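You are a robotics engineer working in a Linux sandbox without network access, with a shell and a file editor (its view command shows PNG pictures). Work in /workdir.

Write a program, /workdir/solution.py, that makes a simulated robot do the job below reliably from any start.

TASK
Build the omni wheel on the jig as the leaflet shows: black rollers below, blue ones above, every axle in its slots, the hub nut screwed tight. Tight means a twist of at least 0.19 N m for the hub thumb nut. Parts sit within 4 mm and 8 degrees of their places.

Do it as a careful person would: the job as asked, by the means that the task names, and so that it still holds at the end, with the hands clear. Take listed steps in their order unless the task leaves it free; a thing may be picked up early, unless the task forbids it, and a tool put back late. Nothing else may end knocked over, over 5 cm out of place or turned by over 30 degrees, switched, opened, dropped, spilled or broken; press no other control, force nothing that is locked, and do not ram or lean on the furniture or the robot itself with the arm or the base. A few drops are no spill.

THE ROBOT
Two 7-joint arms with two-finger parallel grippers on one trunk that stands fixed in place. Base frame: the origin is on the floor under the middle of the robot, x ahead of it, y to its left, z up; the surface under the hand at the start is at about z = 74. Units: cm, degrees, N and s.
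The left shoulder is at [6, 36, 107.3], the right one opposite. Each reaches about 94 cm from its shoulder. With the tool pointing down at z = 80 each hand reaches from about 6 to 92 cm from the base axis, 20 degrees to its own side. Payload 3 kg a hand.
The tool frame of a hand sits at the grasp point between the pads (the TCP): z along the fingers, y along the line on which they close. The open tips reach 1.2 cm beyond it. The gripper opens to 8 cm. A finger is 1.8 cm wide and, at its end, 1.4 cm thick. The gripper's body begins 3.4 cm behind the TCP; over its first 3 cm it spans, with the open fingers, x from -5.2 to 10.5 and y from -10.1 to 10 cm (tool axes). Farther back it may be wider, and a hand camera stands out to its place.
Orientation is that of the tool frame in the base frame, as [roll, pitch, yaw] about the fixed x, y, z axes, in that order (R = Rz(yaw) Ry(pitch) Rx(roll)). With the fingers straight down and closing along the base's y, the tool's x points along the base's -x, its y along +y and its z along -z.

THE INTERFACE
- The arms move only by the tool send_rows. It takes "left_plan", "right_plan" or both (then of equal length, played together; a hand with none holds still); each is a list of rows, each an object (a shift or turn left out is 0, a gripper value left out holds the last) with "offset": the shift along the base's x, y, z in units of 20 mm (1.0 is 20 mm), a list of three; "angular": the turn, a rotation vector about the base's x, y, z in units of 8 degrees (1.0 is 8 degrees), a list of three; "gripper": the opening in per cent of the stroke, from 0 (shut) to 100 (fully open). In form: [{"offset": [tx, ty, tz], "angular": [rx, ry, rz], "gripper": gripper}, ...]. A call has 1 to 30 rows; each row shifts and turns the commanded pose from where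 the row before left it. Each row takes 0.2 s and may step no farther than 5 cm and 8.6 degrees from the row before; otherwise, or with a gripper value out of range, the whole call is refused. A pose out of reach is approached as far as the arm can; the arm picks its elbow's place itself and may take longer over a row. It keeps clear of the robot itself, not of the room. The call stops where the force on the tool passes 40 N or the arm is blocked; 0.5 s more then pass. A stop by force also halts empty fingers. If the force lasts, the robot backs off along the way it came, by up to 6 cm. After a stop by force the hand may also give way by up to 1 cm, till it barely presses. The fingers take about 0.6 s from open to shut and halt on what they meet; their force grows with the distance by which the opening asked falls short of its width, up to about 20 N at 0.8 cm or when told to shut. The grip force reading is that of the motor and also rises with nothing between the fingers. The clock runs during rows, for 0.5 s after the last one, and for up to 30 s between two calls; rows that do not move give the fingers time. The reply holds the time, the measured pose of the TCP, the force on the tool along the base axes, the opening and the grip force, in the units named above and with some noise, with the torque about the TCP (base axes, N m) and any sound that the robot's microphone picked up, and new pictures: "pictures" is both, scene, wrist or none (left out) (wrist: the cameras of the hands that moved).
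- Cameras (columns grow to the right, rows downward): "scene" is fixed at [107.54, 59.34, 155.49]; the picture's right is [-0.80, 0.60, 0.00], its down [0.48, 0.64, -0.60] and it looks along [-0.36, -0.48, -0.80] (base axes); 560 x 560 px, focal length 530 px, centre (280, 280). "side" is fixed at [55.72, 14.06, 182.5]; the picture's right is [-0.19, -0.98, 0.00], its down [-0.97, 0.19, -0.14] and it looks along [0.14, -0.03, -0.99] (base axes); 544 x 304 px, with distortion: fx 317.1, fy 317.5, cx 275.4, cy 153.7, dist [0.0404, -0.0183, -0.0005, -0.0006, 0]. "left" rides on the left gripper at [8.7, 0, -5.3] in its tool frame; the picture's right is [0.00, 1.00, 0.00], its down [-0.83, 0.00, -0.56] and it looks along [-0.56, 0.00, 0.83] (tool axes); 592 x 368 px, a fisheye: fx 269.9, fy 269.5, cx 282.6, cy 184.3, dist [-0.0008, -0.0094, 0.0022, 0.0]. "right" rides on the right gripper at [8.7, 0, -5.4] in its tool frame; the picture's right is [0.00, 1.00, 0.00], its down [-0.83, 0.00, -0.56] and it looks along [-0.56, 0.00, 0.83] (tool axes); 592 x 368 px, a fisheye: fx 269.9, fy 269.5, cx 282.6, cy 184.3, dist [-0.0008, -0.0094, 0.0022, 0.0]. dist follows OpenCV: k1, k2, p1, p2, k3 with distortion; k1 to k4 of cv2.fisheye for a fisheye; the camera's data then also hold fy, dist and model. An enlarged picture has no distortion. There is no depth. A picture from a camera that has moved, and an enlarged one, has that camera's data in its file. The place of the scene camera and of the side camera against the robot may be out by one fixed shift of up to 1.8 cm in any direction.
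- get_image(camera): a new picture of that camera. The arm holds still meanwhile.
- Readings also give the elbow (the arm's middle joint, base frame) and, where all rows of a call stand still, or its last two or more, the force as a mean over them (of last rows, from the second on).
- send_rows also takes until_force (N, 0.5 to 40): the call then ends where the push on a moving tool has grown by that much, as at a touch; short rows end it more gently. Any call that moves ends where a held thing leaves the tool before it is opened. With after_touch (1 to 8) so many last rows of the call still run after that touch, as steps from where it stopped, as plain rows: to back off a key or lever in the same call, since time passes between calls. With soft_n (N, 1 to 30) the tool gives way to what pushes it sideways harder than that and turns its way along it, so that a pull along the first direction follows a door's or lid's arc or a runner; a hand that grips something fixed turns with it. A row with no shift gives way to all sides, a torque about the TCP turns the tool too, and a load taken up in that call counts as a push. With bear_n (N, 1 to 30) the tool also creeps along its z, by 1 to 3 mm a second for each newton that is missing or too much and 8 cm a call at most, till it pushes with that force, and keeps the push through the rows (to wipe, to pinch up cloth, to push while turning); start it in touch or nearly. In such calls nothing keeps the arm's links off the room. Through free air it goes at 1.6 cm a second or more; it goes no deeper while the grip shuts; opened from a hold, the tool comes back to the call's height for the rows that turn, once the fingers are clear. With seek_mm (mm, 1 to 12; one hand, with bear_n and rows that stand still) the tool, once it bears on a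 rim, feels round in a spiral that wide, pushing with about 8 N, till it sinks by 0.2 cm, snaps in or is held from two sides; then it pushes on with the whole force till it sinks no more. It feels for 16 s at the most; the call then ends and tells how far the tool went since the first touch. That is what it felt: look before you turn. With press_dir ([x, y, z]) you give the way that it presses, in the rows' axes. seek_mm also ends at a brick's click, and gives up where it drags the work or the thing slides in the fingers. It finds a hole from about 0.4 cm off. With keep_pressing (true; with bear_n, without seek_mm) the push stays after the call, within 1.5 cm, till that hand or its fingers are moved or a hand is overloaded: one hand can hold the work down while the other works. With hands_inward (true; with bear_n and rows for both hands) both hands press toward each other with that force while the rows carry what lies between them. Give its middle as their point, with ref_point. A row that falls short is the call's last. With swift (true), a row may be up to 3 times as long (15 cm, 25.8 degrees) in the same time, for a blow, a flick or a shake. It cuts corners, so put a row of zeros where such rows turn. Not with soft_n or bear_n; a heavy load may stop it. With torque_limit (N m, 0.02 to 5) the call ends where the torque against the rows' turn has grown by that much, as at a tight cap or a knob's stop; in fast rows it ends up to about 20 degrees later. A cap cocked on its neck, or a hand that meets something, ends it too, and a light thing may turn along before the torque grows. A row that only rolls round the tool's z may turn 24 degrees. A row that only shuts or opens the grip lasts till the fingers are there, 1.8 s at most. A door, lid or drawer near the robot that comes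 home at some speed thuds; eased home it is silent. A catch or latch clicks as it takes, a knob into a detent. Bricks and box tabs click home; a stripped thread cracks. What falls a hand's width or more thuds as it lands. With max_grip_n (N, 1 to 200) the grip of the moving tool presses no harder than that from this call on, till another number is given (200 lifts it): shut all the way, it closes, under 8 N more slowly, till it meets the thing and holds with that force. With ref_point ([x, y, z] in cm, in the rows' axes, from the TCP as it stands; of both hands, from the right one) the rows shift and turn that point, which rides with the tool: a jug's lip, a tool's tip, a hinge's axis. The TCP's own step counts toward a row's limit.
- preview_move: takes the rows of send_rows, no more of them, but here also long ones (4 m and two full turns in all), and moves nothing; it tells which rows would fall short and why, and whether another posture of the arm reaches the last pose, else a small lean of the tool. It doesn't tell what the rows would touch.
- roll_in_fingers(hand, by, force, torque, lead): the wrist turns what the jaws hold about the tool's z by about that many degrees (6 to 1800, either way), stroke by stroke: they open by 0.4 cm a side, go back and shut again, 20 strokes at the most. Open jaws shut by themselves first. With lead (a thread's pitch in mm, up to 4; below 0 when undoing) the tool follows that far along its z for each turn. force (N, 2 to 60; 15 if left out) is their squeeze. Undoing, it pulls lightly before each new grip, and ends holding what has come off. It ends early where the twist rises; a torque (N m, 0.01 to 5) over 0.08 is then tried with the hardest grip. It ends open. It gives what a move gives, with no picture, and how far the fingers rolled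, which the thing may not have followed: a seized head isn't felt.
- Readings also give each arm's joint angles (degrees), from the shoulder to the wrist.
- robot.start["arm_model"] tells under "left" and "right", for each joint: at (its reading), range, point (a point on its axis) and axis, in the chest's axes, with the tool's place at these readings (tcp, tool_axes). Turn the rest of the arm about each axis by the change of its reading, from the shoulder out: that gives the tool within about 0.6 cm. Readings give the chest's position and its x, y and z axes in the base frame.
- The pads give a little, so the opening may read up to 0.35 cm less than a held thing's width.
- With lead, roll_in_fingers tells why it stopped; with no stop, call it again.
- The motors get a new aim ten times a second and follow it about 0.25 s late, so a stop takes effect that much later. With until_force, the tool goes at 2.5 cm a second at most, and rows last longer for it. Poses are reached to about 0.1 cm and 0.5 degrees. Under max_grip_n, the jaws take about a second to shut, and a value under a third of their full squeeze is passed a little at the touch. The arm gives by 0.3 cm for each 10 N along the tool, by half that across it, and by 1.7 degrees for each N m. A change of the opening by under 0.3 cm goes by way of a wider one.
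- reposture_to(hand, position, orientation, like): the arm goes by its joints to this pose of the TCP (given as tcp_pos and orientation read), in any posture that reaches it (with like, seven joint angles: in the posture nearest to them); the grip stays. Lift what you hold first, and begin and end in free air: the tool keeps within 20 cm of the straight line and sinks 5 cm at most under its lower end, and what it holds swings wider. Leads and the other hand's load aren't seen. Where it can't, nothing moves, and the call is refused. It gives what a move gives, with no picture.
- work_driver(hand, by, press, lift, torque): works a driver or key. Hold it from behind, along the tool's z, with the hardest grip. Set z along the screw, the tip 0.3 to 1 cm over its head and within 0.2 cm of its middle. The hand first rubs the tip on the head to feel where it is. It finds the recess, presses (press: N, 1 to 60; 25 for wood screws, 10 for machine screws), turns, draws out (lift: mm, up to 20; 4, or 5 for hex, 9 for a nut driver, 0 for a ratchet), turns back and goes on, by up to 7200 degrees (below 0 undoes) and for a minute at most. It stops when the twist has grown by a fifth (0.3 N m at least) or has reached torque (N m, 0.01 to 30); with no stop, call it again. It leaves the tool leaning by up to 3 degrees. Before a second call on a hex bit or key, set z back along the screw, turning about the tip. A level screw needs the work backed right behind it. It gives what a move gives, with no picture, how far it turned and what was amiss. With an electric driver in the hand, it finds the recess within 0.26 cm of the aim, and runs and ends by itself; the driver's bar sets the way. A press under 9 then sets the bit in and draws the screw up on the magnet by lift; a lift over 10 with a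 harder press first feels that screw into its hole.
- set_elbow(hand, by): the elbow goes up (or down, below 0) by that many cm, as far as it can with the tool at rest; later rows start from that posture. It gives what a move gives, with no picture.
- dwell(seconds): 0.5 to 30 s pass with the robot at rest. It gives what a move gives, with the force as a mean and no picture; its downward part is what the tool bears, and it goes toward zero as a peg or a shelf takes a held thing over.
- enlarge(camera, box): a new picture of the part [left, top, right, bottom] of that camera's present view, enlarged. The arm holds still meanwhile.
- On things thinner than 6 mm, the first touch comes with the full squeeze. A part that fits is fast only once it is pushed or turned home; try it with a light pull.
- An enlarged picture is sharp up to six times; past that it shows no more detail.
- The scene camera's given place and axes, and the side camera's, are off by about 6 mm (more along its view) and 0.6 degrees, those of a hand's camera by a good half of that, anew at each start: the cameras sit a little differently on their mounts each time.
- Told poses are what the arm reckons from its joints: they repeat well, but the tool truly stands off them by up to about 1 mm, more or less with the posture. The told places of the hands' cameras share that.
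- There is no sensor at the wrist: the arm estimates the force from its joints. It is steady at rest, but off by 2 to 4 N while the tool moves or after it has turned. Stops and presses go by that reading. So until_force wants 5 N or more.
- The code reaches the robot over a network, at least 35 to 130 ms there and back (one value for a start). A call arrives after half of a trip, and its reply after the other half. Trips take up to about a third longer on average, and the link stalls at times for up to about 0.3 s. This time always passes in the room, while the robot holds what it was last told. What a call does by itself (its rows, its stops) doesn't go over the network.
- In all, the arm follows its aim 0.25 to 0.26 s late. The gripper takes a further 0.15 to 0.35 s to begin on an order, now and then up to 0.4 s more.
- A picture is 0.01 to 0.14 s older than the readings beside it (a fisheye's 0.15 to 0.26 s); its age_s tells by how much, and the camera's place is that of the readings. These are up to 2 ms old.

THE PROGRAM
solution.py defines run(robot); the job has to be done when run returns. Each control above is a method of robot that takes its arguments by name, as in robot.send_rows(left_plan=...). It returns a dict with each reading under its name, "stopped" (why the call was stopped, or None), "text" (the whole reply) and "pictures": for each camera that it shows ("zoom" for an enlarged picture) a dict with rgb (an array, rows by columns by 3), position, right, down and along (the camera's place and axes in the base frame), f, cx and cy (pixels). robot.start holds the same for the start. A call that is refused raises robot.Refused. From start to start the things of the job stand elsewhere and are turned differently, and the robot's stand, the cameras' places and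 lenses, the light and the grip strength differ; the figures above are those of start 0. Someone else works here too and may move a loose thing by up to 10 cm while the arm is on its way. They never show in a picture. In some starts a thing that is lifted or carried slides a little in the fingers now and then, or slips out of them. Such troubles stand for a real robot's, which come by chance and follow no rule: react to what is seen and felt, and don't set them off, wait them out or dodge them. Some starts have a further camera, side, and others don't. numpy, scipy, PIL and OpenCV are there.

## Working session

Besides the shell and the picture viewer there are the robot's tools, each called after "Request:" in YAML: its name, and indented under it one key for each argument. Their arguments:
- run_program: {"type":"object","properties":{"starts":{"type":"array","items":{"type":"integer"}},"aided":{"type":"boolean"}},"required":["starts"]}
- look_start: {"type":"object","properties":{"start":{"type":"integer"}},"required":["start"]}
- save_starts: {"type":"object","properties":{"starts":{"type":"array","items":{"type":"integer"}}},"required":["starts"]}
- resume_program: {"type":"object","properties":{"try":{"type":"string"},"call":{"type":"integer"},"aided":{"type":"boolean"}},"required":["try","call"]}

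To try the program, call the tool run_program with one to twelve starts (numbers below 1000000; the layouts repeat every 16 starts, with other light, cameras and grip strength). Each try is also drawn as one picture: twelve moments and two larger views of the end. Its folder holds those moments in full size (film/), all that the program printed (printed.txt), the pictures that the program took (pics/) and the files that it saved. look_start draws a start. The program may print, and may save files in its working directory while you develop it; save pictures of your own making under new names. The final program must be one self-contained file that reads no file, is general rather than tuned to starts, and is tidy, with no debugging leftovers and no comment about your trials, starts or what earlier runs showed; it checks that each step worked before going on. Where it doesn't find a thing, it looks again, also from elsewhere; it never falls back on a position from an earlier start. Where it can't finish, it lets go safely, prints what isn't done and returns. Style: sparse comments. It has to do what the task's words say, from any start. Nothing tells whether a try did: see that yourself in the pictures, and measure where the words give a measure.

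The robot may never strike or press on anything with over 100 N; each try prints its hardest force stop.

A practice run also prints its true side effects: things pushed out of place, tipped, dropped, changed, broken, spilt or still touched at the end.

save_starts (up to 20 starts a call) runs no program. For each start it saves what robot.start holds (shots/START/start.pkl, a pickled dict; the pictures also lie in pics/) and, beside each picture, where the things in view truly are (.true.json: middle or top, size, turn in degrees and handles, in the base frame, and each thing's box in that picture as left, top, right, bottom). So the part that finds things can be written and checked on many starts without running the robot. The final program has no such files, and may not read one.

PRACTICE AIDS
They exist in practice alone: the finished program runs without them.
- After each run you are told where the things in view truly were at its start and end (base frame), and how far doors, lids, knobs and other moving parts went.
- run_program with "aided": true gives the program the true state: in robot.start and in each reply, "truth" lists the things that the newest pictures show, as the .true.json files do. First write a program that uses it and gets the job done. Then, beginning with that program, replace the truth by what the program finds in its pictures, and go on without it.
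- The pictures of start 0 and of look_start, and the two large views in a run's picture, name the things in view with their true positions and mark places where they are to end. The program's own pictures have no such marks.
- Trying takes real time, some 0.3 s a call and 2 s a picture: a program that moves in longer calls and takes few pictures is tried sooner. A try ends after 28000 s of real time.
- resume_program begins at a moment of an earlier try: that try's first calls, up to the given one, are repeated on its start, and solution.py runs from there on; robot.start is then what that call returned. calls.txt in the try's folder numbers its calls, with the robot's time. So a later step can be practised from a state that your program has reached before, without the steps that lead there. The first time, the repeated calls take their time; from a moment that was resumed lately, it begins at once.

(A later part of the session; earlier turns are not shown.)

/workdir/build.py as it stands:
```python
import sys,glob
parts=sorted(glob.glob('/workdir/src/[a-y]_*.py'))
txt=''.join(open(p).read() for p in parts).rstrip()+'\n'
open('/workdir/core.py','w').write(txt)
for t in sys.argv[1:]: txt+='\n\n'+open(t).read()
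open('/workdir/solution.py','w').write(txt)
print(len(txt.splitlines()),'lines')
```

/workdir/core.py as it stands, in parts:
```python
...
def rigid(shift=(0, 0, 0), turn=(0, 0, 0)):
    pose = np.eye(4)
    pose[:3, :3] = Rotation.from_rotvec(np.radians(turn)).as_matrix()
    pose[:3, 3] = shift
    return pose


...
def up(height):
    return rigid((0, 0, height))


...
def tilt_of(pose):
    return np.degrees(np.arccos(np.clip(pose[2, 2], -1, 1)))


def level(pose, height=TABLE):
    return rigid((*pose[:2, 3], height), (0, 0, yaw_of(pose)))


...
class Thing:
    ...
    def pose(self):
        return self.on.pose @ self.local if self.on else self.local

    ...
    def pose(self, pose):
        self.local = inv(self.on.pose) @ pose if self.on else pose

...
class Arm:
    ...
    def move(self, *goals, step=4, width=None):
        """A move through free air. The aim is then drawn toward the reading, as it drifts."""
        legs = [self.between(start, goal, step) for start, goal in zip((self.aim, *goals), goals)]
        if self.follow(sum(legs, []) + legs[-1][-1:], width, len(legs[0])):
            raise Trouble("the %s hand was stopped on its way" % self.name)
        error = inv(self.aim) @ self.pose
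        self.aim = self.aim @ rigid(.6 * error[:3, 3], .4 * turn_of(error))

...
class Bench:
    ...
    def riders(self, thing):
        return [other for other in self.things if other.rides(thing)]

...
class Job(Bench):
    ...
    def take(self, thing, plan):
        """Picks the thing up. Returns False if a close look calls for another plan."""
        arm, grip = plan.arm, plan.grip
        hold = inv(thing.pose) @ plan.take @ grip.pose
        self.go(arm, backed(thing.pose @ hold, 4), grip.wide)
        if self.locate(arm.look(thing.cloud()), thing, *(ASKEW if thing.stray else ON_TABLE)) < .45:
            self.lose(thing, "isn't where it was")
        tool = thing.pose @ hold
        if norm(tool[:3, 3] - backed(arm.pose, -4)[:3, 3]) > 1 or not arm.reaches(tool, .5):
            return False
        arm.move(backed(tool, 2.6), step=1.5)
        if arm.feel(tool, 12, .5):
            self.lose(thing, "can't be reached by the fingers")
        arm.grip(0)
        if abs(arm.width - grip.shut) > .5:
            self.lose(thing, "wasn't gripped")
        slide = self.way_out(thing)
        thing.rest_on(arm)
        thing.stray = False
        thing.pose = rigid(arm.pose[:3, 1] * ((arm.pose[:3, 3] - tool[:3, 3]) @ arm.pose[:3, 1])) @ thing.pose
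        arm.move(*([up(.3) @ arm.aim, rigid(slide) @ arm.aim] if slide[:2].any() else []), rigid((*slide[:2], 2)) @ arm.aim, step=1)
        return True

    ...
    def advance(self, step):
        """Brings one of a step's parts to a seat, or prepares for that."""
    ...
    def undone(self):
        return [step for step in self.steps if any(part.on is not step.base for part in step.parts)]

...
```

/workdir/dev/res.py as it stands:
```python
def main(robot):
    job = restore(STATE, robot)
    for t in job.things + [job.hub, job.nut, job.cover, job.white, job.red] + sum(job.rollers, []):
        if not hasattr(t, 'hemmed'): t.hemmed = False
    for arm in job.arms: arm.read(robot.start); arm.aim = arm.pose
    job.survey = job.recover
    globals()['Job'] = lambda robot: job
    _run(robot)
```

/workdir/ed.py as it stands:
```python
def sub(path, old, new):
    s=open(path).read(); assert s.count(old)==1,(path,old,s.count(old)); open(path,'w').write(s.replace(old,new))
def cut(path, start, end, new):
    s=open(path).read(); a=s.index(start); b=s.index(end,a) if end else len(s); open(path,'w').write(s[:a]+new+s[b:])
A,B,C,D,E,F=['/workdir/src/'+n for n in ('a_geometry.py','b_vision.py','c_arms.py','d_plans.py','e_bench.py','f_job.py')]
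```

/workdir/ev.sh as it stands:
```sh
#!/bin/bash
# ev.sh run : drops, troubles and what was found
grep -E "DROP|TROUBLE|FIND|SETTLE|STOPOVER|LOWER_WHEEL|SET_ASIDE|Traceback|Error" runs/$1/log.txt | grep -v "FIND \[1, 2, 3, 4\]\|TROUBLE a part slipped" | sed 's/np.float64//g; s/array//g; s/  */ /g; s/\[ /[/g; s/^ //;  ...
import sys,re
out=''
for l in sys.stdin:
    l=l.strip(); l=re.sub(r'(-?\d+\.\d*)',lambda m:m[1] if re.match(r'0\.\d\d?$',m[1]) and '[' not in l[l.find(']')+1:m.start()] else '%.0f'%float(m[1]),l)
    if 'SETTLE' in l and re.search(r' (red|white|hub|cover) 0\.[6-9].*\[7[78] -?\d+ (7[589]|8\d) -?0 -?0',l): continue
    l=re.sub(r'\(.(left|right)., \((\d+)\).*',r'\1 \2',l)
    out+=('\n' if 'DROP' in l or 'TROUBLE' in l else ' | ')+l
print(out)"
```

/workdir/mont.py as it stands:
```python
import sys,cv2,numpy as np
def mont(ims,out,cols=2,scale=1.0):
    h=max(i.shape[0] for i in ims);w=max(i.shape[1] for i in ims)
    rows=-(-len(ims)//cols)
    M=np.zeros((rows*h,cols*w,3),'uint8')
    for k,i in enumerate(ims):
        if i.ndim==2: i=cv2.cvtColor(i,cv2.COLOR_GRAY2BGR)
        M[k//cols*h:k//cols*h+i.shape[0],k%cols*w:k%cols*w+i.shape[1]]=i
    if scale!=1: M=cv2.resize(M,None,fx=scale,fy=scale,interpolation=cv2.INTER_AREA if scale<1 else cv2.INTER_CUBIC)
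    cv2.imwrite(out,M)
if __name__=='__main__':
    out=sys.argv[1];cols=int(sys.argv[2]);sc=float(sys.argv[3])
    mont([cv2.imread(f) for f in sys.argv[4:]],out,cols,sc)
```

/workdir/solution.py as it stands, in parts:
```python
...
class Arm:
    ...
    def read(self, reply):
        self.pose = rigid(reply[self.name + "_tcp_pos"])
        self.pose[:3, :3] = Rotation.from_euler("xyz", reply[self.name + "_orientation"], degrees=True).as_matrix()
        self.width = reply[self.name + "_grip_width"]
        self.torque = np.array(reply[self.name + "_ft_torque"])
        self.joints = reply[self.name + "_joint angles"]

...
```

Request:
resume_program:
  try: "022_start73"
  call: 383

```text
start 73: the program ran to its end; ended at 1394 s after 264 calls; force stops 0; side effects: none; picture: runs/024_start73/film.png
truly, at the start (base frame, cm): wheel hub middle [69.4, -18.0, 78.3], turned -3.0 degrees; red spoke plate middle [77.8, 18.4, 74.7], turned 32.0 degrees; white spoke plate middle [83.2, -18.2, 75.2], turned -164.0 degrees; yellow cover plate middle [74.8, 38.0, 74.7], turned -90.0 degrees; black roller middle [62.0, 31.5, 75.6], turned -90.0 degrees; black roller middle [62.0, 26.9, 75.6], turned -90.0 degrees; black roller middle [62.0, 22.3, 75.6], turned -90.0 degrees; black roller middle [62.0, 17.7, 75.6], turned -90.0 degrees; black roller middle [62.0, 13.1, 75.6], turned -90.0 degrees; black roller middle [62.0, 8.5, 75.6], turned -90.0 degrees; blue roller middle [62.0, -0.5, 75.6], turned -90.0 degrees; blue roller middle [62.0, -5.1, 75.6], turned -90.0 degrees; blue roller middle [62.0, -9.7, 75.6], turned -90.0 degrees; blue roller middle [62.0, -14.3, 75.6], turned -90.0 degrees; blue roller middle [62.0, -18.9, 75.6],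 turned -90.0 degrees; blue roller middle [62.0, -23.5, 75.6], turned -90.0 degrees
truly, at the end (base frame, cm): wheel hub middle [78.0, 4.0, 79.7], turned 89.0 degrees; red spoke plate middle [78.0, 4.0, 78.3], turned 89.0 degrees; white spoke plate middle [78.0, 4.0, 80.2], turned 29.0 degrees; yellow cover plate middle [78.0, 4.0, 82.2], turned -150.0 degrees; black roller middle [83.6, 0.7, 78.5], turned -31.0 degrees; black roller middle [72.4, 1.1, 78.5], turned 29.0 degrees; black roller middle [78.3, 10.5, 78.5], turned 89.0 degrees; black roller middle [72.7, 7.4, 78.5], turned 149.0 degrees; black roller middle [83.6, 7.1, 78.5], turned 28.0 degrees; black roller middle [77.9, -2.3, 78.5], turned 89.0 degrees; blue roller middle [84.4, 4.0, 81.0], turned 179.0 degrees; blue roller middle [81.2, -1.5, 81.0], turned 119.0 degrees; blue roller middle [74.8, -1.4, 81.0], turned -121.0 degrees; blue roller middle [71.7, 4.1, 81.0], turned -1.0 degrees; blue roller middle [74.9, 9.6, 81.0], turned -60.0 degrees; blue roller middle [81.3, 9.5, 81.0], turned -121.0 degrees
Setback: a part slipped from the left hand
Setback: a part slipped from the left hand
Setback: the cover isn't where it was
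The wheel is built and its nut is tight.
```

```bash
cd /workdir && ./ev.sh 024_start73 | cut -c1-700; grep -B4 "TROUBLE" runs/024_start73/log.txt | sed 's/np.float64//g; s/array//g; s/  */ /g' | cut -c1-190; tail -40 runs/024_start73/log.txt | grep -E "TWIST|LEFT|FINISH"
```

```text
 | 389  SETTLE [1, 2] white 0.2 c 0.65 [77 5 79 7 -13 -74] | 401  SETTLE [4, 5] white 0.91 c 0.97 [77 5 80 -10 -29 -44 ] | 408  LOWER_WHEEL | 409  SETTLE [7] white 0.39 c 0.92 [77 5 80 -11 -29 -41] | 417  SETTLE [8, 9] white 0.91 c 0.96 [77 5 80 -8 -28 -32]
492  TROUBLE the cover isn't where it was | 497  FIND [33, 34] cover 0.94 c 0.98 [76 33 74 -0 0 27] | 501  SETTLE [35, 36] cover 0.9 c 0.97 [76 33 74 -0 0 27 ]
 391 864.9 locate 3 hub match 0.93 moved [0.08 0.02 0.1 ] [-0.38 0.4 1.54] at [ 78.27 3.8 76.81 35.86 -24.27 -160.03]
 392 866.8 follow left 5 None {} err [ 0.01 -0.02 -0.05] [ 0.28 -0.1 -0.02] w 4.0 F [ 1.7 0.2 -0.9] T [-0.14 0.02 -0.36] j3 15.8
 393 868.5 follow left 6 None {'until_force': 12} err [-0.02 -0.04 0.06] [-0.3 0.27 0.01] w 4.0 F [-0.8 0.6 0.2] T [-0.15 0.08 0.09] j3 15.8
 394 869.7 follow left 1 0 {} err [-0.02 -0.06 0.06] [-0.3 0.27 0.01] w 2.36 F [-0.4 0.4 0.4] T [-0.19 0.04 0.14] j3 15.8
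 395 871.7 TROUBLE a part slipped from the left hand
--
 403 896.6 locate 6 hub match 0.93 moved [ 0.12 -0.09 0.12] [-1.17 -0.01 1.29] at [ 78.18 3.73 76.92 28.97 -33.86 -159.07]
 404 898.4 follow left 5 None {} err [ 0.03 0.04 -0.03] [ 0.03 0.17 -0.4 ] w 4.0 F [-0.7 1.4 -0.1] T [ 0.1 -0.04 0.06] j3 26.0
 405 900.1 follow left 6 None {'until_force': 12} err [-0.03 0.04 0.02] [0.02 0.17 0.1 ] w 4.0 F [-0.2 -0.3 -0.4] T [-0.25 0.07 0.01] j3 23.9
 406 901.3 follow left 1 0 {} err [-0.02 0.04 0.02] [0.02 0.17 0.1 ] w 2.36 F [ 0. -0.6 -0.5] T [-0.19 0.13 -0.03] j3 23.9
 407 904.1 TROUBLE a part slipped from the left hand
--
 490 1055.1 plan cover ('left', (0.31), ([74.8, 38. , 75.6, -0. , -0. , 13.4]), ([ 78. , 4. , 83.2, -0.1, 0.1, -20.2])) cpu 0.02
 490 1055.1 route left [74.8 38. 79.6 -0. -0. 13.4] h 94.69 cpu 0.03
 491 1060.3 follow left 20 6.8 {} err [ 0.07 0.05 -0.02] [ 0.05 0.09 -0.23] w 6.78 F [ 0.8 -0.4 -2.4] T [ 0.23 -0.03 -0.14] j3 15.2
 492 1060.3 locate 32 cover match 0.0 moved [0. 0. 0.] [0. 0. 0.] at [74.83 38. 74. 0. 0. 30.03]
 492 1060.3 TROUBLE the cover isn't where it was
 624 1350.6 TWIST 0.67
 626 1353.8 LEFT 0.05 [ -0.01  -0.03   1.55  -0.01   0.05 -54.95]
 631 1360.0 TWIST 0.62
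 633 1360.8 LEFT 0.05 [ -0.01  -0.03   1.55  -0.01   0.05 -54.19]
 637 1370.5 LEFT 0.05 [ -0.02  -0.     1.55  -0.01  -0.11 -54.18]
 643 1379.0 LEFT 0.05 [  0.01   0.02   1.55  -0.03  -0.12 -55.56]
 643 1379.0 FINISH
```

View /workdir/runs/024_start73/film.png

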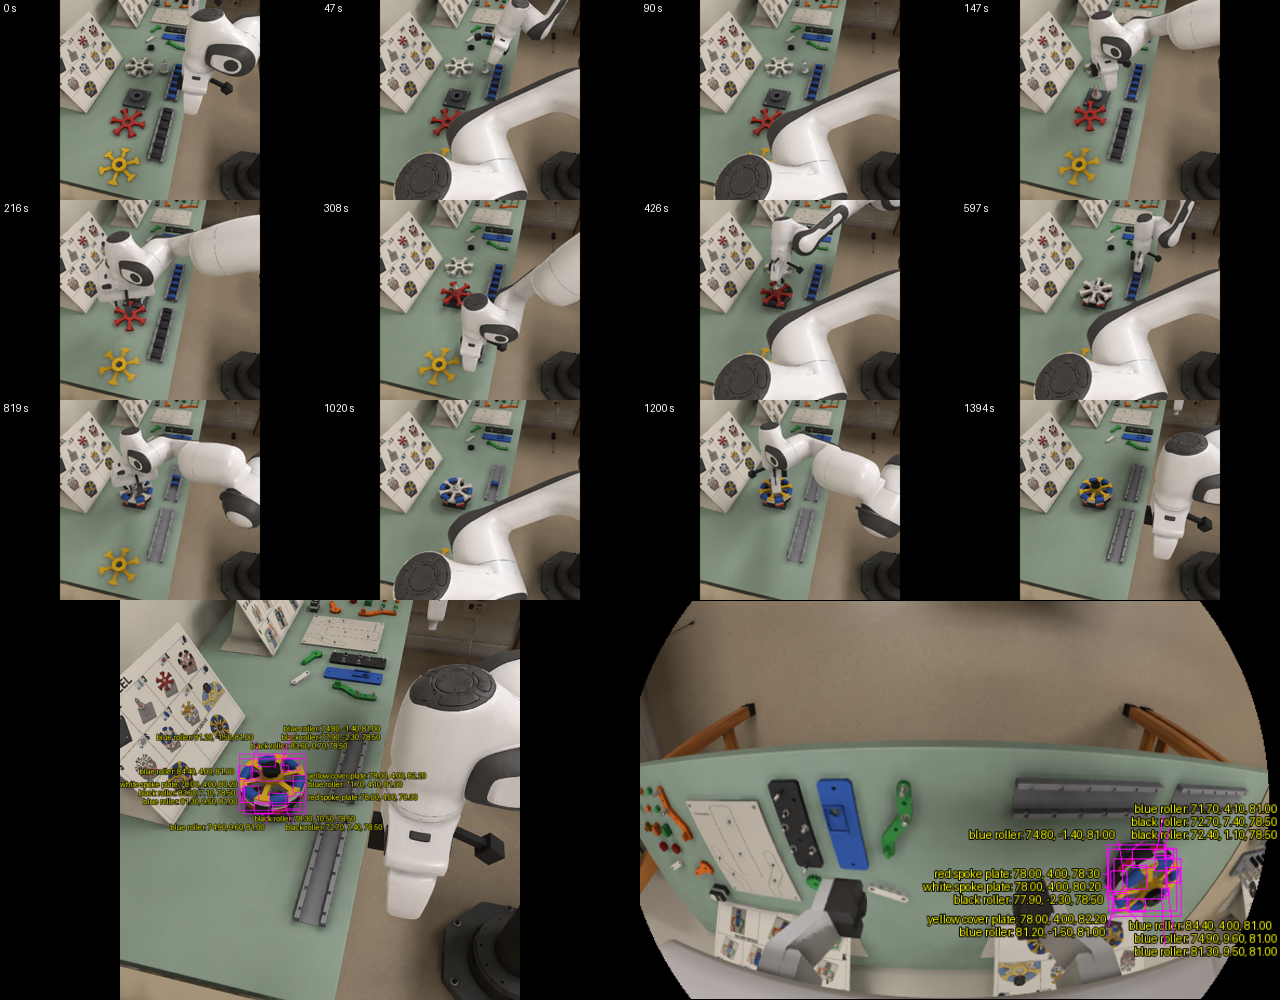

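```bash
cd /workdir && grep -v "SNAP\|SITS filled\|FILLED" runs/024_start73/log.txt | awk '$1>=389 && $1<=436' | sed 's/np.float64//g; s/array//g; s/  */ /g' | cut -c1-230; ls runs/024_start73/ | head -20; python3 mont.py v/a.jpg 2 1 runs/024_start73/o003_fit.jpg runs/024_start73/o007_settle.jpg
```

```text
 389 839.7 SETTLE [1, 2] white plate 0.2 edge 0.2 col 0.65 [ 76.59 4.56 79.13 6.59 -12.99 -73.76] cpu 7.3
 389 839.7 SITS inspect hub [ 0.39 1.21 30.23]
 389 839.7 plan hub ('left', (2.42), ([ 74.7, 5.6, 83.4, -13.9, -26.8, -8.1]), ([77.9, 4. , 83.2, -0. , -0. , 9.3])) cpu 0.25
 389 839.7 route left [ 73. 6.5 86.8 -13.9 -26.8 -8.2] h 96.84 cpu 0.01
 390 864.9 follow left 14 4 {} err [ 0.02 -0.03 0.06] [-0.07 0.11 0.29] w 4.0 F [ 2.6 0.6 -1.4] T [-0.32 0.16 -0.37] j3 17.6
 391 864.9 locate 3 hub match 0.93 moved [0.08 0.02 0.1 ] [-0.38 0.4 1.54] at [ 78.27 3.8 76.81 35.86 -24.27 -160.03]
 392 866.8 follow left 5 None {} err [ 0.01 -0.02 -0.05] [ 0.28 -0.1 -0.02] w 4.0 F [ 1.7 0.2 -0.9] T [-0.14 0.02 -0.36] j3 15.8
 393 868.5 follow left 6 None {'until_force': 12} err [-0.02 -0.04 0.06] [-0.3 0.27 0.01] w 4.0 F [-0.8 0.6 0.2] T [-0.15 0.08 0.09] j3 15.8
 394 869.7 follow left 1 0 {} err [-0.02 -0.06 0.06] [-0.3 0.27 0.01] w 2.36 F [-0.4 0.4 0.4] T [-0.19 0.04 0.14] j3 15.8
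 395 871.7 TROUBLE a part slipped from the left hand
 395 871.7 RECOVER
 396 872.5 STOP send_rows stopped in row 1 (left hand): the held thing left the tool; the commanded pose is now the measured one
 396 872.5 follow left 1 0 {} err [-0.04 -0.03 0.04] [-0.05 0.03 0.01] w 0.0 F [-1.3 0.4 -0.6] T [-0.17 -0.13 -0.04] j3 16.9
 397 874.5 follow left 7 None {} err [ 0.04 -0.02 -0.03] [-0. -0. 0.] w 0.0 F [-0.2 -0.7 -2.2] T [-0.02 -0.07 0.18] j3 18.4
 397 874.5 INSPECT
 397 874.5 route left [71.9 2.7 97.5 0. -0. 97.9] h 97.48 cpu 0.03
 398 879.8 follow left 23 8 {} err [0.06 0.02 0.02] [ 0.04 -0.09 -0.06] w 8.0 F [-4.5 -2.2 0.8] T [-0.02 -0.52 0.11] j3 10.3
 399 879.8 route left [74.8 9.5 97.5 -0. -0. -7.8] h 97.49 cpu 0.04
 400 884.2 follow left 18 8 {} err [-0.06 0.03 0.02] [ 0.25 -0.14 0.24] w 8.0 F [-1. 0.2 -0.1] T [ 0.05 -0.02 0.18] j3 27.0
 401 884.2 SETTLE [4, 5] white plate 0.91 edge 0.91 col 0.97 [ 76.78 4.97 79.97 -10.5 -29.36 -43.5 ] cpu 8.15
 401 884.2 SITS inspect hub [ 0.28 1.3 30.25]
 401 884.2 plan hub ('left', (2.42), ([ 75.2, 6.4, 83.5, -20.1, -22.6, -8. ]), ([77.9, 4. , 83.2, -0. , -0. , 9.3])) cpu 0.2
 401 884.2 route left [ 73.7 7.7 86.9 -20.1 -22.6 -8.5] h 97.49 cpu 0.01
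 402 896.6 follow left 14 4 {} err [-0.02 0.05 0.01] [ 0.01 0.01 -0.04] w 4.0 F [-0.9 1.5 -0.8] T [-0.1 -0.05 0.02] j3 26.5
 403 896.6 locate 6 hub match 0.93 moved [ 0.12 -0.09 0.12] [-1.17 -0.01 1.29] at [ 78.18 3.73 76.92 28.97 -33.86 -159.07]
 404 898.4 follow left 5 None {} err [ 0.03 0.04 -0.03] [ 0.03 0.17 -0.4 ] w 4.0 F [-0.7 1.4 -0.1] T [ 0.1 -0.04 0.06] j3 26.0
 405 900.1 follow left 6 None {'until_force': 12} err [-0.03 0.04 0.02] [0.02 0.17 0.1 ] w 4.0 F [-0.2 -0.3 -0.4] T [-0.25 0.07 0.01] j3 23.9
 406 901.3 follow left 1 0 {} err [-0.02 0.04 0.02] [0.02 0.17 0.1 ] w 2.36 F [ 0. -0.6 -0.5] T [-0.19 0.13 -0.03] j3 23.9
 407 904.1 TROUBLE a part slipped from the left hand
 407 904.1 RECOVER
 408 904.9 follow left 1 0 {} err [ 0.03 -0.05 -0.08] [-0.06 0.07 0.15] w 1.06 F [ 0.6 -2.4 -6.2] T [-0.07 0.12 -0.02] j3 25.0
 408 904.9 LOWER_WHEEL
 409 904.9 SETTLE [7] white plate 0.39 edge 0.39 col 0.92 [ 77.12 5.19 80.31 -11.15 -28.94 -40.93] cpu 3.34
 410 916.6 follow left 4 None {} err [ 0.09 -0.03 -0.02] [-0.2 0.09 0.05] w 1.06 F [ 1. -2.4 -5.4] T [-0.08 0.18 0.1 ] j3 11.3
 411 918.2 STOP send_rows stopped in row 5 (left hand): the force on the tool changed by as much as was asked; the commanded pose now lies on the row's line, as far along as the tool got
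 411 918.2 follow left 6 None {'until_force': 10} err [-0.08 -0.1 1.47] [-0.38 0.01 -0.45] w 1.06 F [-4.1 -1.4 -1.1] T [ 0.06 0.03 -0.17] j3 11.8
 412 920.1 follow left 1 1.96 {} err [ 0.08 0.12 -0.19] [0.49 0.12 0.54] w 1.96 F [-1.7 -0.2 -0.5] T [-0.08 -0.11 0.02] j3 10.8
 413 922.1 follow left 7 None {} err [ 0.11 0.12 -0.2 ] [ 0.44 -0. 0.59] w 1.96 F [-1.4 0.7 -1.9] T [-0.13 -0.35 -0.04] j3 11.8
 413 922.1 INSPECT
 413 922.1 route left [71.9 2.9 95.5 0. -0. 97.9] h 95.52 cpu 0.03
 414 926.9 follow left 21 8 {} err [-0.07 0.01 -0.1 ] [0.23 0.45 0.23] w 7.96 F [-4.1 -0.2 -2.2] T [-0.08 -0.37 0.01] j3 -0.3
 415 926.9 route left [74.8 9.6 95.5 -0. -0. -7.8] h 95.52 cpu 0.05
 416 931.4 follow left 18 8 {} err [ 0.01 0.01 -0.05] [ 0.03 -0.1 -0.07] w 7.96 F [-2.1 1. -1.9] T [-0.01 -0.18 0.06] j3 15.4
 417 931.4 SETTLE [8, 9] white plate 0.91 edge 0.91 col 0.96 [ 76.64 4.77 79.96 -7.78 -28.2 -31.69] cpu 0.13
 417 931.4 SITS inspect hub [ 0.19 1.24 28.7 ]
 417 931.4 plan hub ('left', (2.33), ([ 74.9, 5.8, 83.5, -14.9, -24.5, 4.7]), ([77.9, 4. , 83.2, -0. , -0. , 9.3])) cpu 0.25
 417 931.4 route left [ 73.2 6.8 87. -14.9 -24.5 4.5] h 95.49 cpu 0.01
 418 935.8 follow left 14 4 {} err [ 0.01 0. -0.06] [0.17 0.17 0.04] w 3.96 F [-0.7 1.5 -1.7] T [-0.15 -0.07 -0.03] j3 12.3
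 419 935.8 locate 10 hub match 0.92 moved [ 0.08 -0.04 0.07] [-1.06 0.71 2.19] at [ 78.12 3.87 76.81 27.14 -27.74 -147.34]
 420 937.5 follow left 5 None {} err [ 0.04 -0.03 -0.03] [ 0.16 -0.11 0.28] w 3.96 F [-0.9 0.1 -1.5] T [-0.18 -0.18 0.09] j3 11.1
 421 939.3 follow left 6 None {'until_force': 12} err [ 0. -0.04 0.06] [ 0.16 -0.11 0.28] w 3.96 F [-1.4 1. 1.6] T [-0.05 -0.04 -0.01] j3 10.3
 422 940.5 follow left 1 0 {} err [ 0. -0.04 0.06] [ 0.16 -0.11 -0.32] w 2.36 F [-1.6 0.8 1.2] T [ 0.07 -0.21 -0.07] j3 10.8
 423 942.5 follow left 7 None {} err [-0.01 0.06 -0.01] [-0.14 0.06 -0.24] w 2.36 F [-1.5 2.2 -5.9] T [-0.11 0.01 -0.07] j3 12.0
 423 942.5 route left [77.9 4. 87. 0. -0. 8.9] h 87.04 cpu 0.18
 424 945.7 follow left 12 None {} err [-0.03 -0.04 0.05] [-0.18 -0.09 -0.02] w 2.36 F [-1.7 -0.3 -5.1] T [ 0.26 -0.08 -0.11] j3 10.1
 425 945.7 locate 11 jig match 0.44 moved [ 0.04 -0. -0.01] [-0. -0.01 -0.41] at [ 77.95 4.05 73.99 -0.01 0. 179.88]
 425 945.7 held 11 hub match 0.93 moved [-0. -0.05 -0.01] [-0.61 -0.08 0.15] at [ 77.89 3.94 79.34 -0.07 -1.1 -149.57]
 426 947.7 follow left 6 None {} err [-0.01 -0. 0.04] [0.13 0.02 0.05] w 2.36 F [-0.3 1.4 -4.5] T [-0.08 0.1 -0.09] j3 9.6
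 427 947.7 locate 12 jig match 0.0 moved [0. 0. 0.] [0. 0. 0.] at [ 77.95 4.05 74. 0. 0. 179.88]
 427 947.7 held 12 hub match 0.92 moved [ 0.01 -0.01 -0.02] [-0.03 0.14 -0.17] at [ 77.95 4.05 77.71 -0.18 0.19 -150.25]
 428 949.0 follow left 2 None {} err [-0.01 0. -0.05] [ 0.1 0.17 -0.12] w 2.36 F [-0.9 0.6 -4.2] T [ 0.2 -0.15 0.05] j3 9.6
 429 951.0 follow left 7 None {'until_force': 14} err [ 0.02 -0.03 0.09] [-0.11 -0.07 -0.12] w 2.36 F [-0.3 0. -4.6] T [-0.26 0.1 0.02] j3 9.5
 430 951.0 locate 13 jig match 0.76 moved [ 0.02 -0.11 0.02] [-0.02 0.05 -0.03] at [ 77.97 3.94 74.02 0.08 0.03 179.85]
 430 951.0 held 13 hub match 0.93 moved [ 0.01 -0.04 0.01] [-0.23 -0.15 0.11] at [ 77.99 3.97 75.45 0.17 -0.52 -150.14]
 430 951.0 RESULT hub [ 0.03 -0.06 0.42]
 431 952.4 follow left 1 4 {} err [ 0.01 -0.03 0.01] [-0.11 -0.07 -0.12] w 4.04 F [-0.4 0.8 0.2] T [-0.38 0.11 -0.06] j3 9.5
 432 954.5 follow left 8 None {} err [-0.05 0.01 -0.02] [-0.2 -0.12 -0.12] w 4.04 F [-1.6 -0.9 -2.1] T [-0.12 -0.05 -0.08] j3 9.8
 433 954.5 locate 14 jig match 0.0 moved [0. 0. 0.] [0. 0. 0.] at [ 77.97 3.94 74. 0. 0. 179.85]
 433 954.5 locate 14 hub match 0.92 moved [ 0.01 0.02 -0.05] [-0.42 -0.15 0.04] at [ 77.98 3.96 75.45 0.05 -0.61 -150.11]
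 433 954.5 SITS put hub [ 0.02 -0.05 0.45]
 433 954.5 plan None None cpu 0.18
 433 954.5 TURN_WHEEL
 433 954.5 route left [78. 3.9 87.2 -0. -0. 8.9] h 87.2 cpu 0.0
 434 957.3 follow left 4 4 {} err [ 0.02 -0.03 0.02] [ 0.01 -0.22 0.31] w 4.04 F [-1.6 -1.4 -1.5] T [ 0.09 -0.1 -0.1 ] j3 9.9
 435 957.3 locate 15 hub match 0.94 moved [-0.02 0.06 -0.03] [-0.02 0. -0. ] at [ 77.95 4. 75.47 -0.01 -0.03 -150.11]
 436 959.0 follow left 5 None {} err [ 0. 0.02 -0.02] [ 0.06 0.13 -0.09] w 4.04 F [-2.4 -1. -0.1] T [-0.18 -0.15 0.05] j3 9.9
calls.txt
film
film.png
log.txt
o001_settle.jpg
o002_settle.jpg
o003_fit.jpg
o004_settle.jpg
o005_settle.jpg
o006_fit.jpg
o007_settle.jpg
o008_settle.jpg
o009_settle.jpg
o010_fit.jpg
o011_fit.jpg
o012_fit.jpg
o013_fit.jpg
o014_fit.jpg
o015_fit.jpg
o016_fit.jpg
```

View /workdir/v/a.jpg

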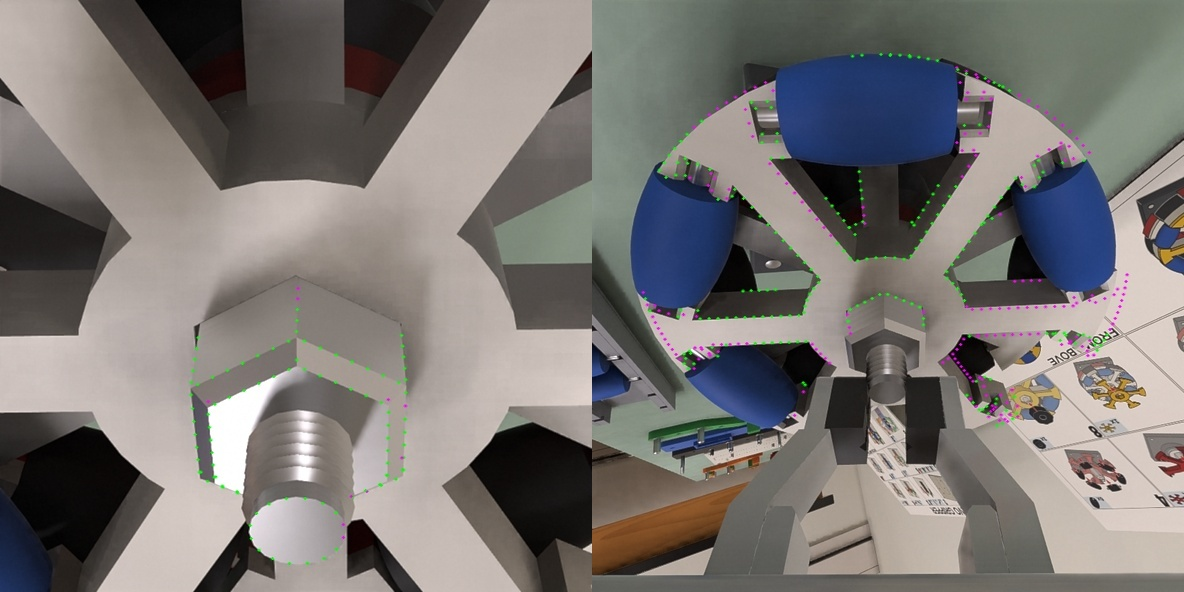

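```bash
cd /workdir && python3 - <<'EOF'
from ed import *
sub(F,'''        arm.move(*([up(.3) @ arm.aim, rigid(slide)''','''        if self.riders(thing) and tilt_of(thing.pose) > 10:
            arm.move(level(thing.pose, thing.pose[2, 3] + .3) @ inv(thing.local), step=1)  # a toppled wheel is righted on its foot
        arm.move(*([up(.3) @ arm.aim, rigid(slide)''')
EOF
cat > t2.py <<'EOF'
STATE='/workdir/runs/022_start73/state_383.pkl'
def _short(job):
    while job.undone()[0] is job.steps[0]: job.advance(job.steps[0])
Job.assemble = _short
EOF
python3 build.py dev/log.py dev/res.py t2.py
```

```text
1687 lines
```

Request:
resume_program:
  try: "022_start73"
  call: 383

```text
start 73: the program ran to its end; ended at 894 s after 27 calls; force stops 0; side effects: none; picture: runs/025_start73/film.png
truly, at the start (base frame, cm): wheel hub middle [69.4, -18.0, 78.3], turned -3.0 degrees; red spoke plate middle [77.8, 18.4, 74.7], turned 32.0 degrees; white spoke plate middle [83.2, -18.2, 75.2], turned -164.0 degrees; yellow cover plate middle [74.8, 38.0, 74.7], turned -90.0 degrees; black roller middle [62.0, 31.5, 75.6], turned -90.0 degrees; black roller middle [62.0, 26.9, 75.6], turned -90.0 degrees; black roller middle [62.0, 22.3, 75.6], turned -90.0 degrees; black roller middle [62.0, 17.7, 75.6], turned -90.0 degrees; black roller middle [62.0, 13.1, 75.6], turned -90.0 degrees; black roller middle [62.0, 8.5, 75.6], turned -90.0 degrees; blue roller middle [62.0, -0.5, 75.6], turned -90.0 degrees; blue roller middle [62.0, -5.1, 75.6], turned -90.0 degrees; blue roller middle [62.0, -9.7, 75.6], turned -90.0 degrees; blue roller middle [62.0, -14.3, 75.6], turned -90.0 degrees; blue roller middle [62.0, -18.9, 75.6], turned -90.0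 degrees; blue roller middle [62.0, -23.5, 75.6], turned -90.0 degrees
truly, at the end (base frame, cm): wheel hub middle [78.0, 4.0, 79.7], turned -150.0 degrees; red spoke plate middle [77.9, 4.0, 78.3], turned -150.0 degrees; white spoke plate middle [77.9, 4.0, 80.2], turned 150.0 degrees; yellow cover plate middle [74.8, 38.0, 74.7], turned -90.0 degrees; black roller middle [78.0, 10.4, 78.5], turned 90.0 degrees; black roller middle [83.5, 0.8, 78.5], turned 150.0 degrees; black roller middle [72.3, 0.9, 78.5], turned -150.0 degrees; black roller middle [77.8, -2.4, 78.5], turned -90.0 degrees; black roller middle [72.4, 7.3, 78.5], turned 150.0 degrees; black roller middle [83.4, 7.2, 78.5], turned -150.0 degrees; blue roller middle [74.6, 9.5, 81.0], turned -60.0 degrees; blue roller middle [81.1, 9.6, 81.0], turned -121.0 degrees; blue roller middle [62.0, -9.7, 75.6], turned -90.0 degrees; blue roller middle [62.0, -14.3, 75.6], turned -90.0 degrees; blue roller middle [74.7, -1.5, 81.0], turned 60.0 degrees; blue roller middle [71.5, 4.1, 81.0], turned 0.0 degrees
The wheel is built and its nut is tight.
```

```bash
cd /workdir; grep -v "SNAP\|SITS filled\|FILLED\|  route" runs/025_start73/log.txt | awk '$1>=389 && $1<=410' | sed 's/np.float64//g; s/array//g; s/  */ /g' | cut -c1-200
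```

```text
 389 839.6 SETTLE [1, 2] white plate 0.22 edge 0.22 col 0.57 [ 76.66 4.47 79.47 -0.39 -27.33 -67.81] cpu 5.15
 389 839.6 SITS inspect hub [ 0.37 1.23 30.14]
 389 839.6 plan hub ('left', (2.42), ([ 74.7, 5.6, 83.4, -13.7, -26.8, -8. ]), ([77.9, 4. , 83.2, -0. , -0. , 9.3])) cpu 0.27
 390 859.1 follow left 14 4 {} err [-0.01 -0. 0.02] [-0.03 0.04 0.17] w 4.0 F [0.8 2. 0.8] T [-0.2 -0.12 -0.21] j3 17.1
 391 859.1 locate 3 hub match 0.92 moved [ 0.09 -0.03 0.1 ] [-0.56 0.42 1.5 ] at [ 78.27 3.77 76.83 35.82 -24.26 -160.02]
 392 860.9 follow left 5 None {} err [ 0.02 -0.03 -0.01] [ 0.15 0.03 -0.1 ] w 4.0 F [ 0.4 1.5 -1.6] T [-0.42 -0.14 -0.34] j3 16.2
 393 862.7 follow left 6 None {'until_force': 12} err [-0.07 0.07 -0.01] [ 0.15 0.03 -0.1 ] w 4.0 F [0.2 0.4 0.7] T [0.08 0.13 0.09] j3 15.1
 394 863.7 follow left 1 0 {} err [-0.06 0.08 0.02] [ 0.05 0.02 -0.1 ] w 2.32 F [1. 0.3 1. ] T [0.21 0.09 0.18] j3 15.1
 395 866.1 follow left 9 None {} err [-0.13 0.06 -0.05] [0.16 0.12 0.04] w 2.32 F [-0.8 0.9 -1.5] T [0.32 0.23 0.13] j3 22.8
 396 868.1 follow left 7 None {} err [0.09 0. 0.06] [-0.06 -0.09 0.03] w 2.32 F [-0.4 -0.9 -4.7] T [0.21 0.11 0.09] j3 23.1
 397 870.3 follow left 8 None {} err [ 0.04 -0.02 -0.03] [ 0.01 -0.04 -0.28] w 2.32 F [-0.1 -1.4 -4.4] T [0.35 0.02 0.11] j3 21.6
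 398 870.3 locate 4 jig match 0.0 moved [0. 0. 0.] [0. 0. 0.] at [ 77.91 4.05 74. -0. -0. -179.71]
 398 870.3 held 4 hub match 0.88 moved [ 0.09 -0.09 -0.06] [-0.89 -0.76 0.24] at [ 78.04 3.94 79.21 0.73 -1.43 -149.75]
 399 872.5 follow left 6 None {} err [0.04 0.02 0.03] [-0.02 -0.08 -0.04] w 2.32 F [-0.6 -1.7 -5.4] T [ 0.34 0.01 -0.06] j3 21.0
 400 872.5 locate 5 jig match 0.0 moved [0. 0. 0.] [0. 0. 0.] at [ 77.91 4.05 74. -0. -0. -179.71]
 400 872.5 held 5 hub match 0.86 moved [ 0.02 -0. 0.01] [ 0.05 -0.19 0.23] at [ 77.98 4.06 77.74 0.37 -0.05 -149.52]
 401 873.8 follow left 2 None {} err [ 0.04 -0.01 0.03] [-0.13 0.21 0.2 ] w 2.32 F [-0.1 -2.4 -5.4] T [0.45 0.16 0.17] j3 21.0
 402 875.8 follow left 7 None {'until_force': 14} err [ 0.03 -0.03 0.11] [-0.3 0.11 0.2 ] w 2.32 F [-0.2 -0.8 -2.8] T [-0.37 -0.33 0.11] j3 20.7
 403 875.8 locate 6 jig match 0.93 moved [ 0.04 -0.13 -0.02] [-0.01 0.04 0.18] at [ 77.95 3.92 73.98 -0.06 -0.01 -179.53]
 403 875.8 held 6 hub match 0.88 moved [ 0.03 -0.04 -0.01] [-0.45 -0.3 0. ] at [ 77.95 3.93 75.44 -0.02 -1.05 -149.51]
 403 875.8 RESULT hub [ 0.01 -0.03 0.78]
 404 877.6 follow left 1 4 {} err [ 0.04 -0.01 0.13] [-0.44 0.15 0.3 ] w 4.02 F [-0.1 1.5 -1.2] T [-0.3 -0.22 0. ] j3 20.7
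 405 879.8 follow left 8 None {} err [-0.06 0.04 -0.01] [0.04 0.31 0.2 ] w 4.02 F [-0.6 0.7 -0.4] T [-0.12 -0.16 -0.11] j3 20.8
 406 879.8 locate 7 jig match 0.0 moved [0. 0. 0.] [0. 0. 0.] at [ 77.95 3.92 74. -0. -0. -179.53]
 406 879.8 locate 7 hub match 0.93 moved [ 0.02 0.02 -0.07] [-0.31 -0.06 -0.1 ] at [ 77.97 3.94 75.43 -0.03 -0.43 -149.63]
 406 879.8 SITS put hub [ 0.03 -0.07 0.32]
 406 879.8 FINISH
 407 882.1 follow left 7 None {} err [-0. -0.01 -0.04] [0.03 0.19 0.12] w 4.02 F [ 0.8 0.9 -0.8] T [-0.12 -0.02 -0.02] j3 21.0
 408 888.1 follow left 27 None {} err [-0.06 -0.02 0. ] [ 0. 0.1 -0.2] w 4.02 F [-2.5 -0.8 0.4] T [-0.12 -0.48 -0.03] j3 2.3
 409 891.1 follow left 12 None {} err [ 0.03 -0.04 -0.07] [ 0.1 -0.1 0.2] w 4.02 F [-3.2 1.7 0.9] T [-0.3 -0.59 0.01] j3 16.4
 410 894.1 follow right 12 None {} err [-0.01 0.04 -0.01] [-0.2 -0. 0.2] w 3.08 F [ 2.6 -1.3 1.2] T [ 0.74 0.69 -0.11] j3 48.3
```

```bash
cd /workdir && python3 build.py && (python3 -m pyflakes solution.py 2>&1 | head; true) && awk 'length>130 {print FILENAME": "FNR": "length}' src/*.py; python3 - <<'EOF'
import ast,re,collections
s=open('/workdir/solution.py').read(); t=ast.parse(s)
names=[]
for n in ast.walk(t):
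    if isinstance(n,(ast.FunctionDef,ast.ClassDef)): names.append(n.name)
    if isinstance(n,ast.Name) and isinstance(n.ctx,ast.Store) and n.id.isupper(): names.append(n.id)
    if isinstance(n,ast.Attribute) and isinstance(n.ctx,ast.Store): names.append(n.attr)
print([n for n in set(names) if len(re.findall(r'\b'+n+r'\b',s))<2])
for f in ast.walk(t):
    if isinstance(f,ast.FunctionDef):
        st={n.id for n in ast.walk(f) if isinstance(n,ast.Name) and isinstance(n.ctx,ast.Store)}|{a.arg for a in f.args.args}
        ld={n.id for n in ast.walk(f) if isinstance(n,ast.Name) and isinstance(n.ctx,ast.Load)}
        u=st-ld-{'_','self'}
        if u: print(f.name,u)
print([l for l in s.splitlines() if '#' in l and '-----' not in l])
print(re.findall(r'open\(|pickle|truth|import \w+',s))
EOF
```

```text
1564 lines
python3.13: No module named pyflakes
src/a_geometry.py: 215: 131
src/b_vision.py: 260: 143
src/b_vision.py: 268: 142
src/b_vision.py: 327: 136
src/d_plans.py: 20: 132
src/d_plans.py: 22: 133
src/d_plans.py: 26: 139
src/d_plans.py: 27: 141
src/f_job.py: 48: 136
src/f_job.py: 123: 131
src/f_job.py: 124: 132
src/f_job.py: 334: 135
src/f_job.py: 379: 137
src/f_job.py: 413: 133
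[]
edges {'eye'}
['FULL_RACK.tops = FULL_RACK.tops[FULL_RACK.tops[:, 2] > 2.3]  # the rollers give it its colour', '# Bounds on log(red / green), log(blue / green) and log brightness, each less that of the table.', '# How far to search for a thing and how far it may be off: shifts and turns.', '# How high over its seat a part stands when the tight fit begins, and from how high it may be let go.', "DRAG = .3  # what the joints' friction adds to the torque reading in a turn", '            arm.move(level(thing.pose, thing.pose[2, 3] + .3) @ inv(thing.local), step=1)  # a toppled wheel is righted on its foot', '            arm.follow([up(-.3) @ arm.aim])  # the thread takes only under a light push']
['import collections', 'import itertools', 'import cv2', 'import numpy', 'import inv', 'import cKDTree', 'import Rotation']
```

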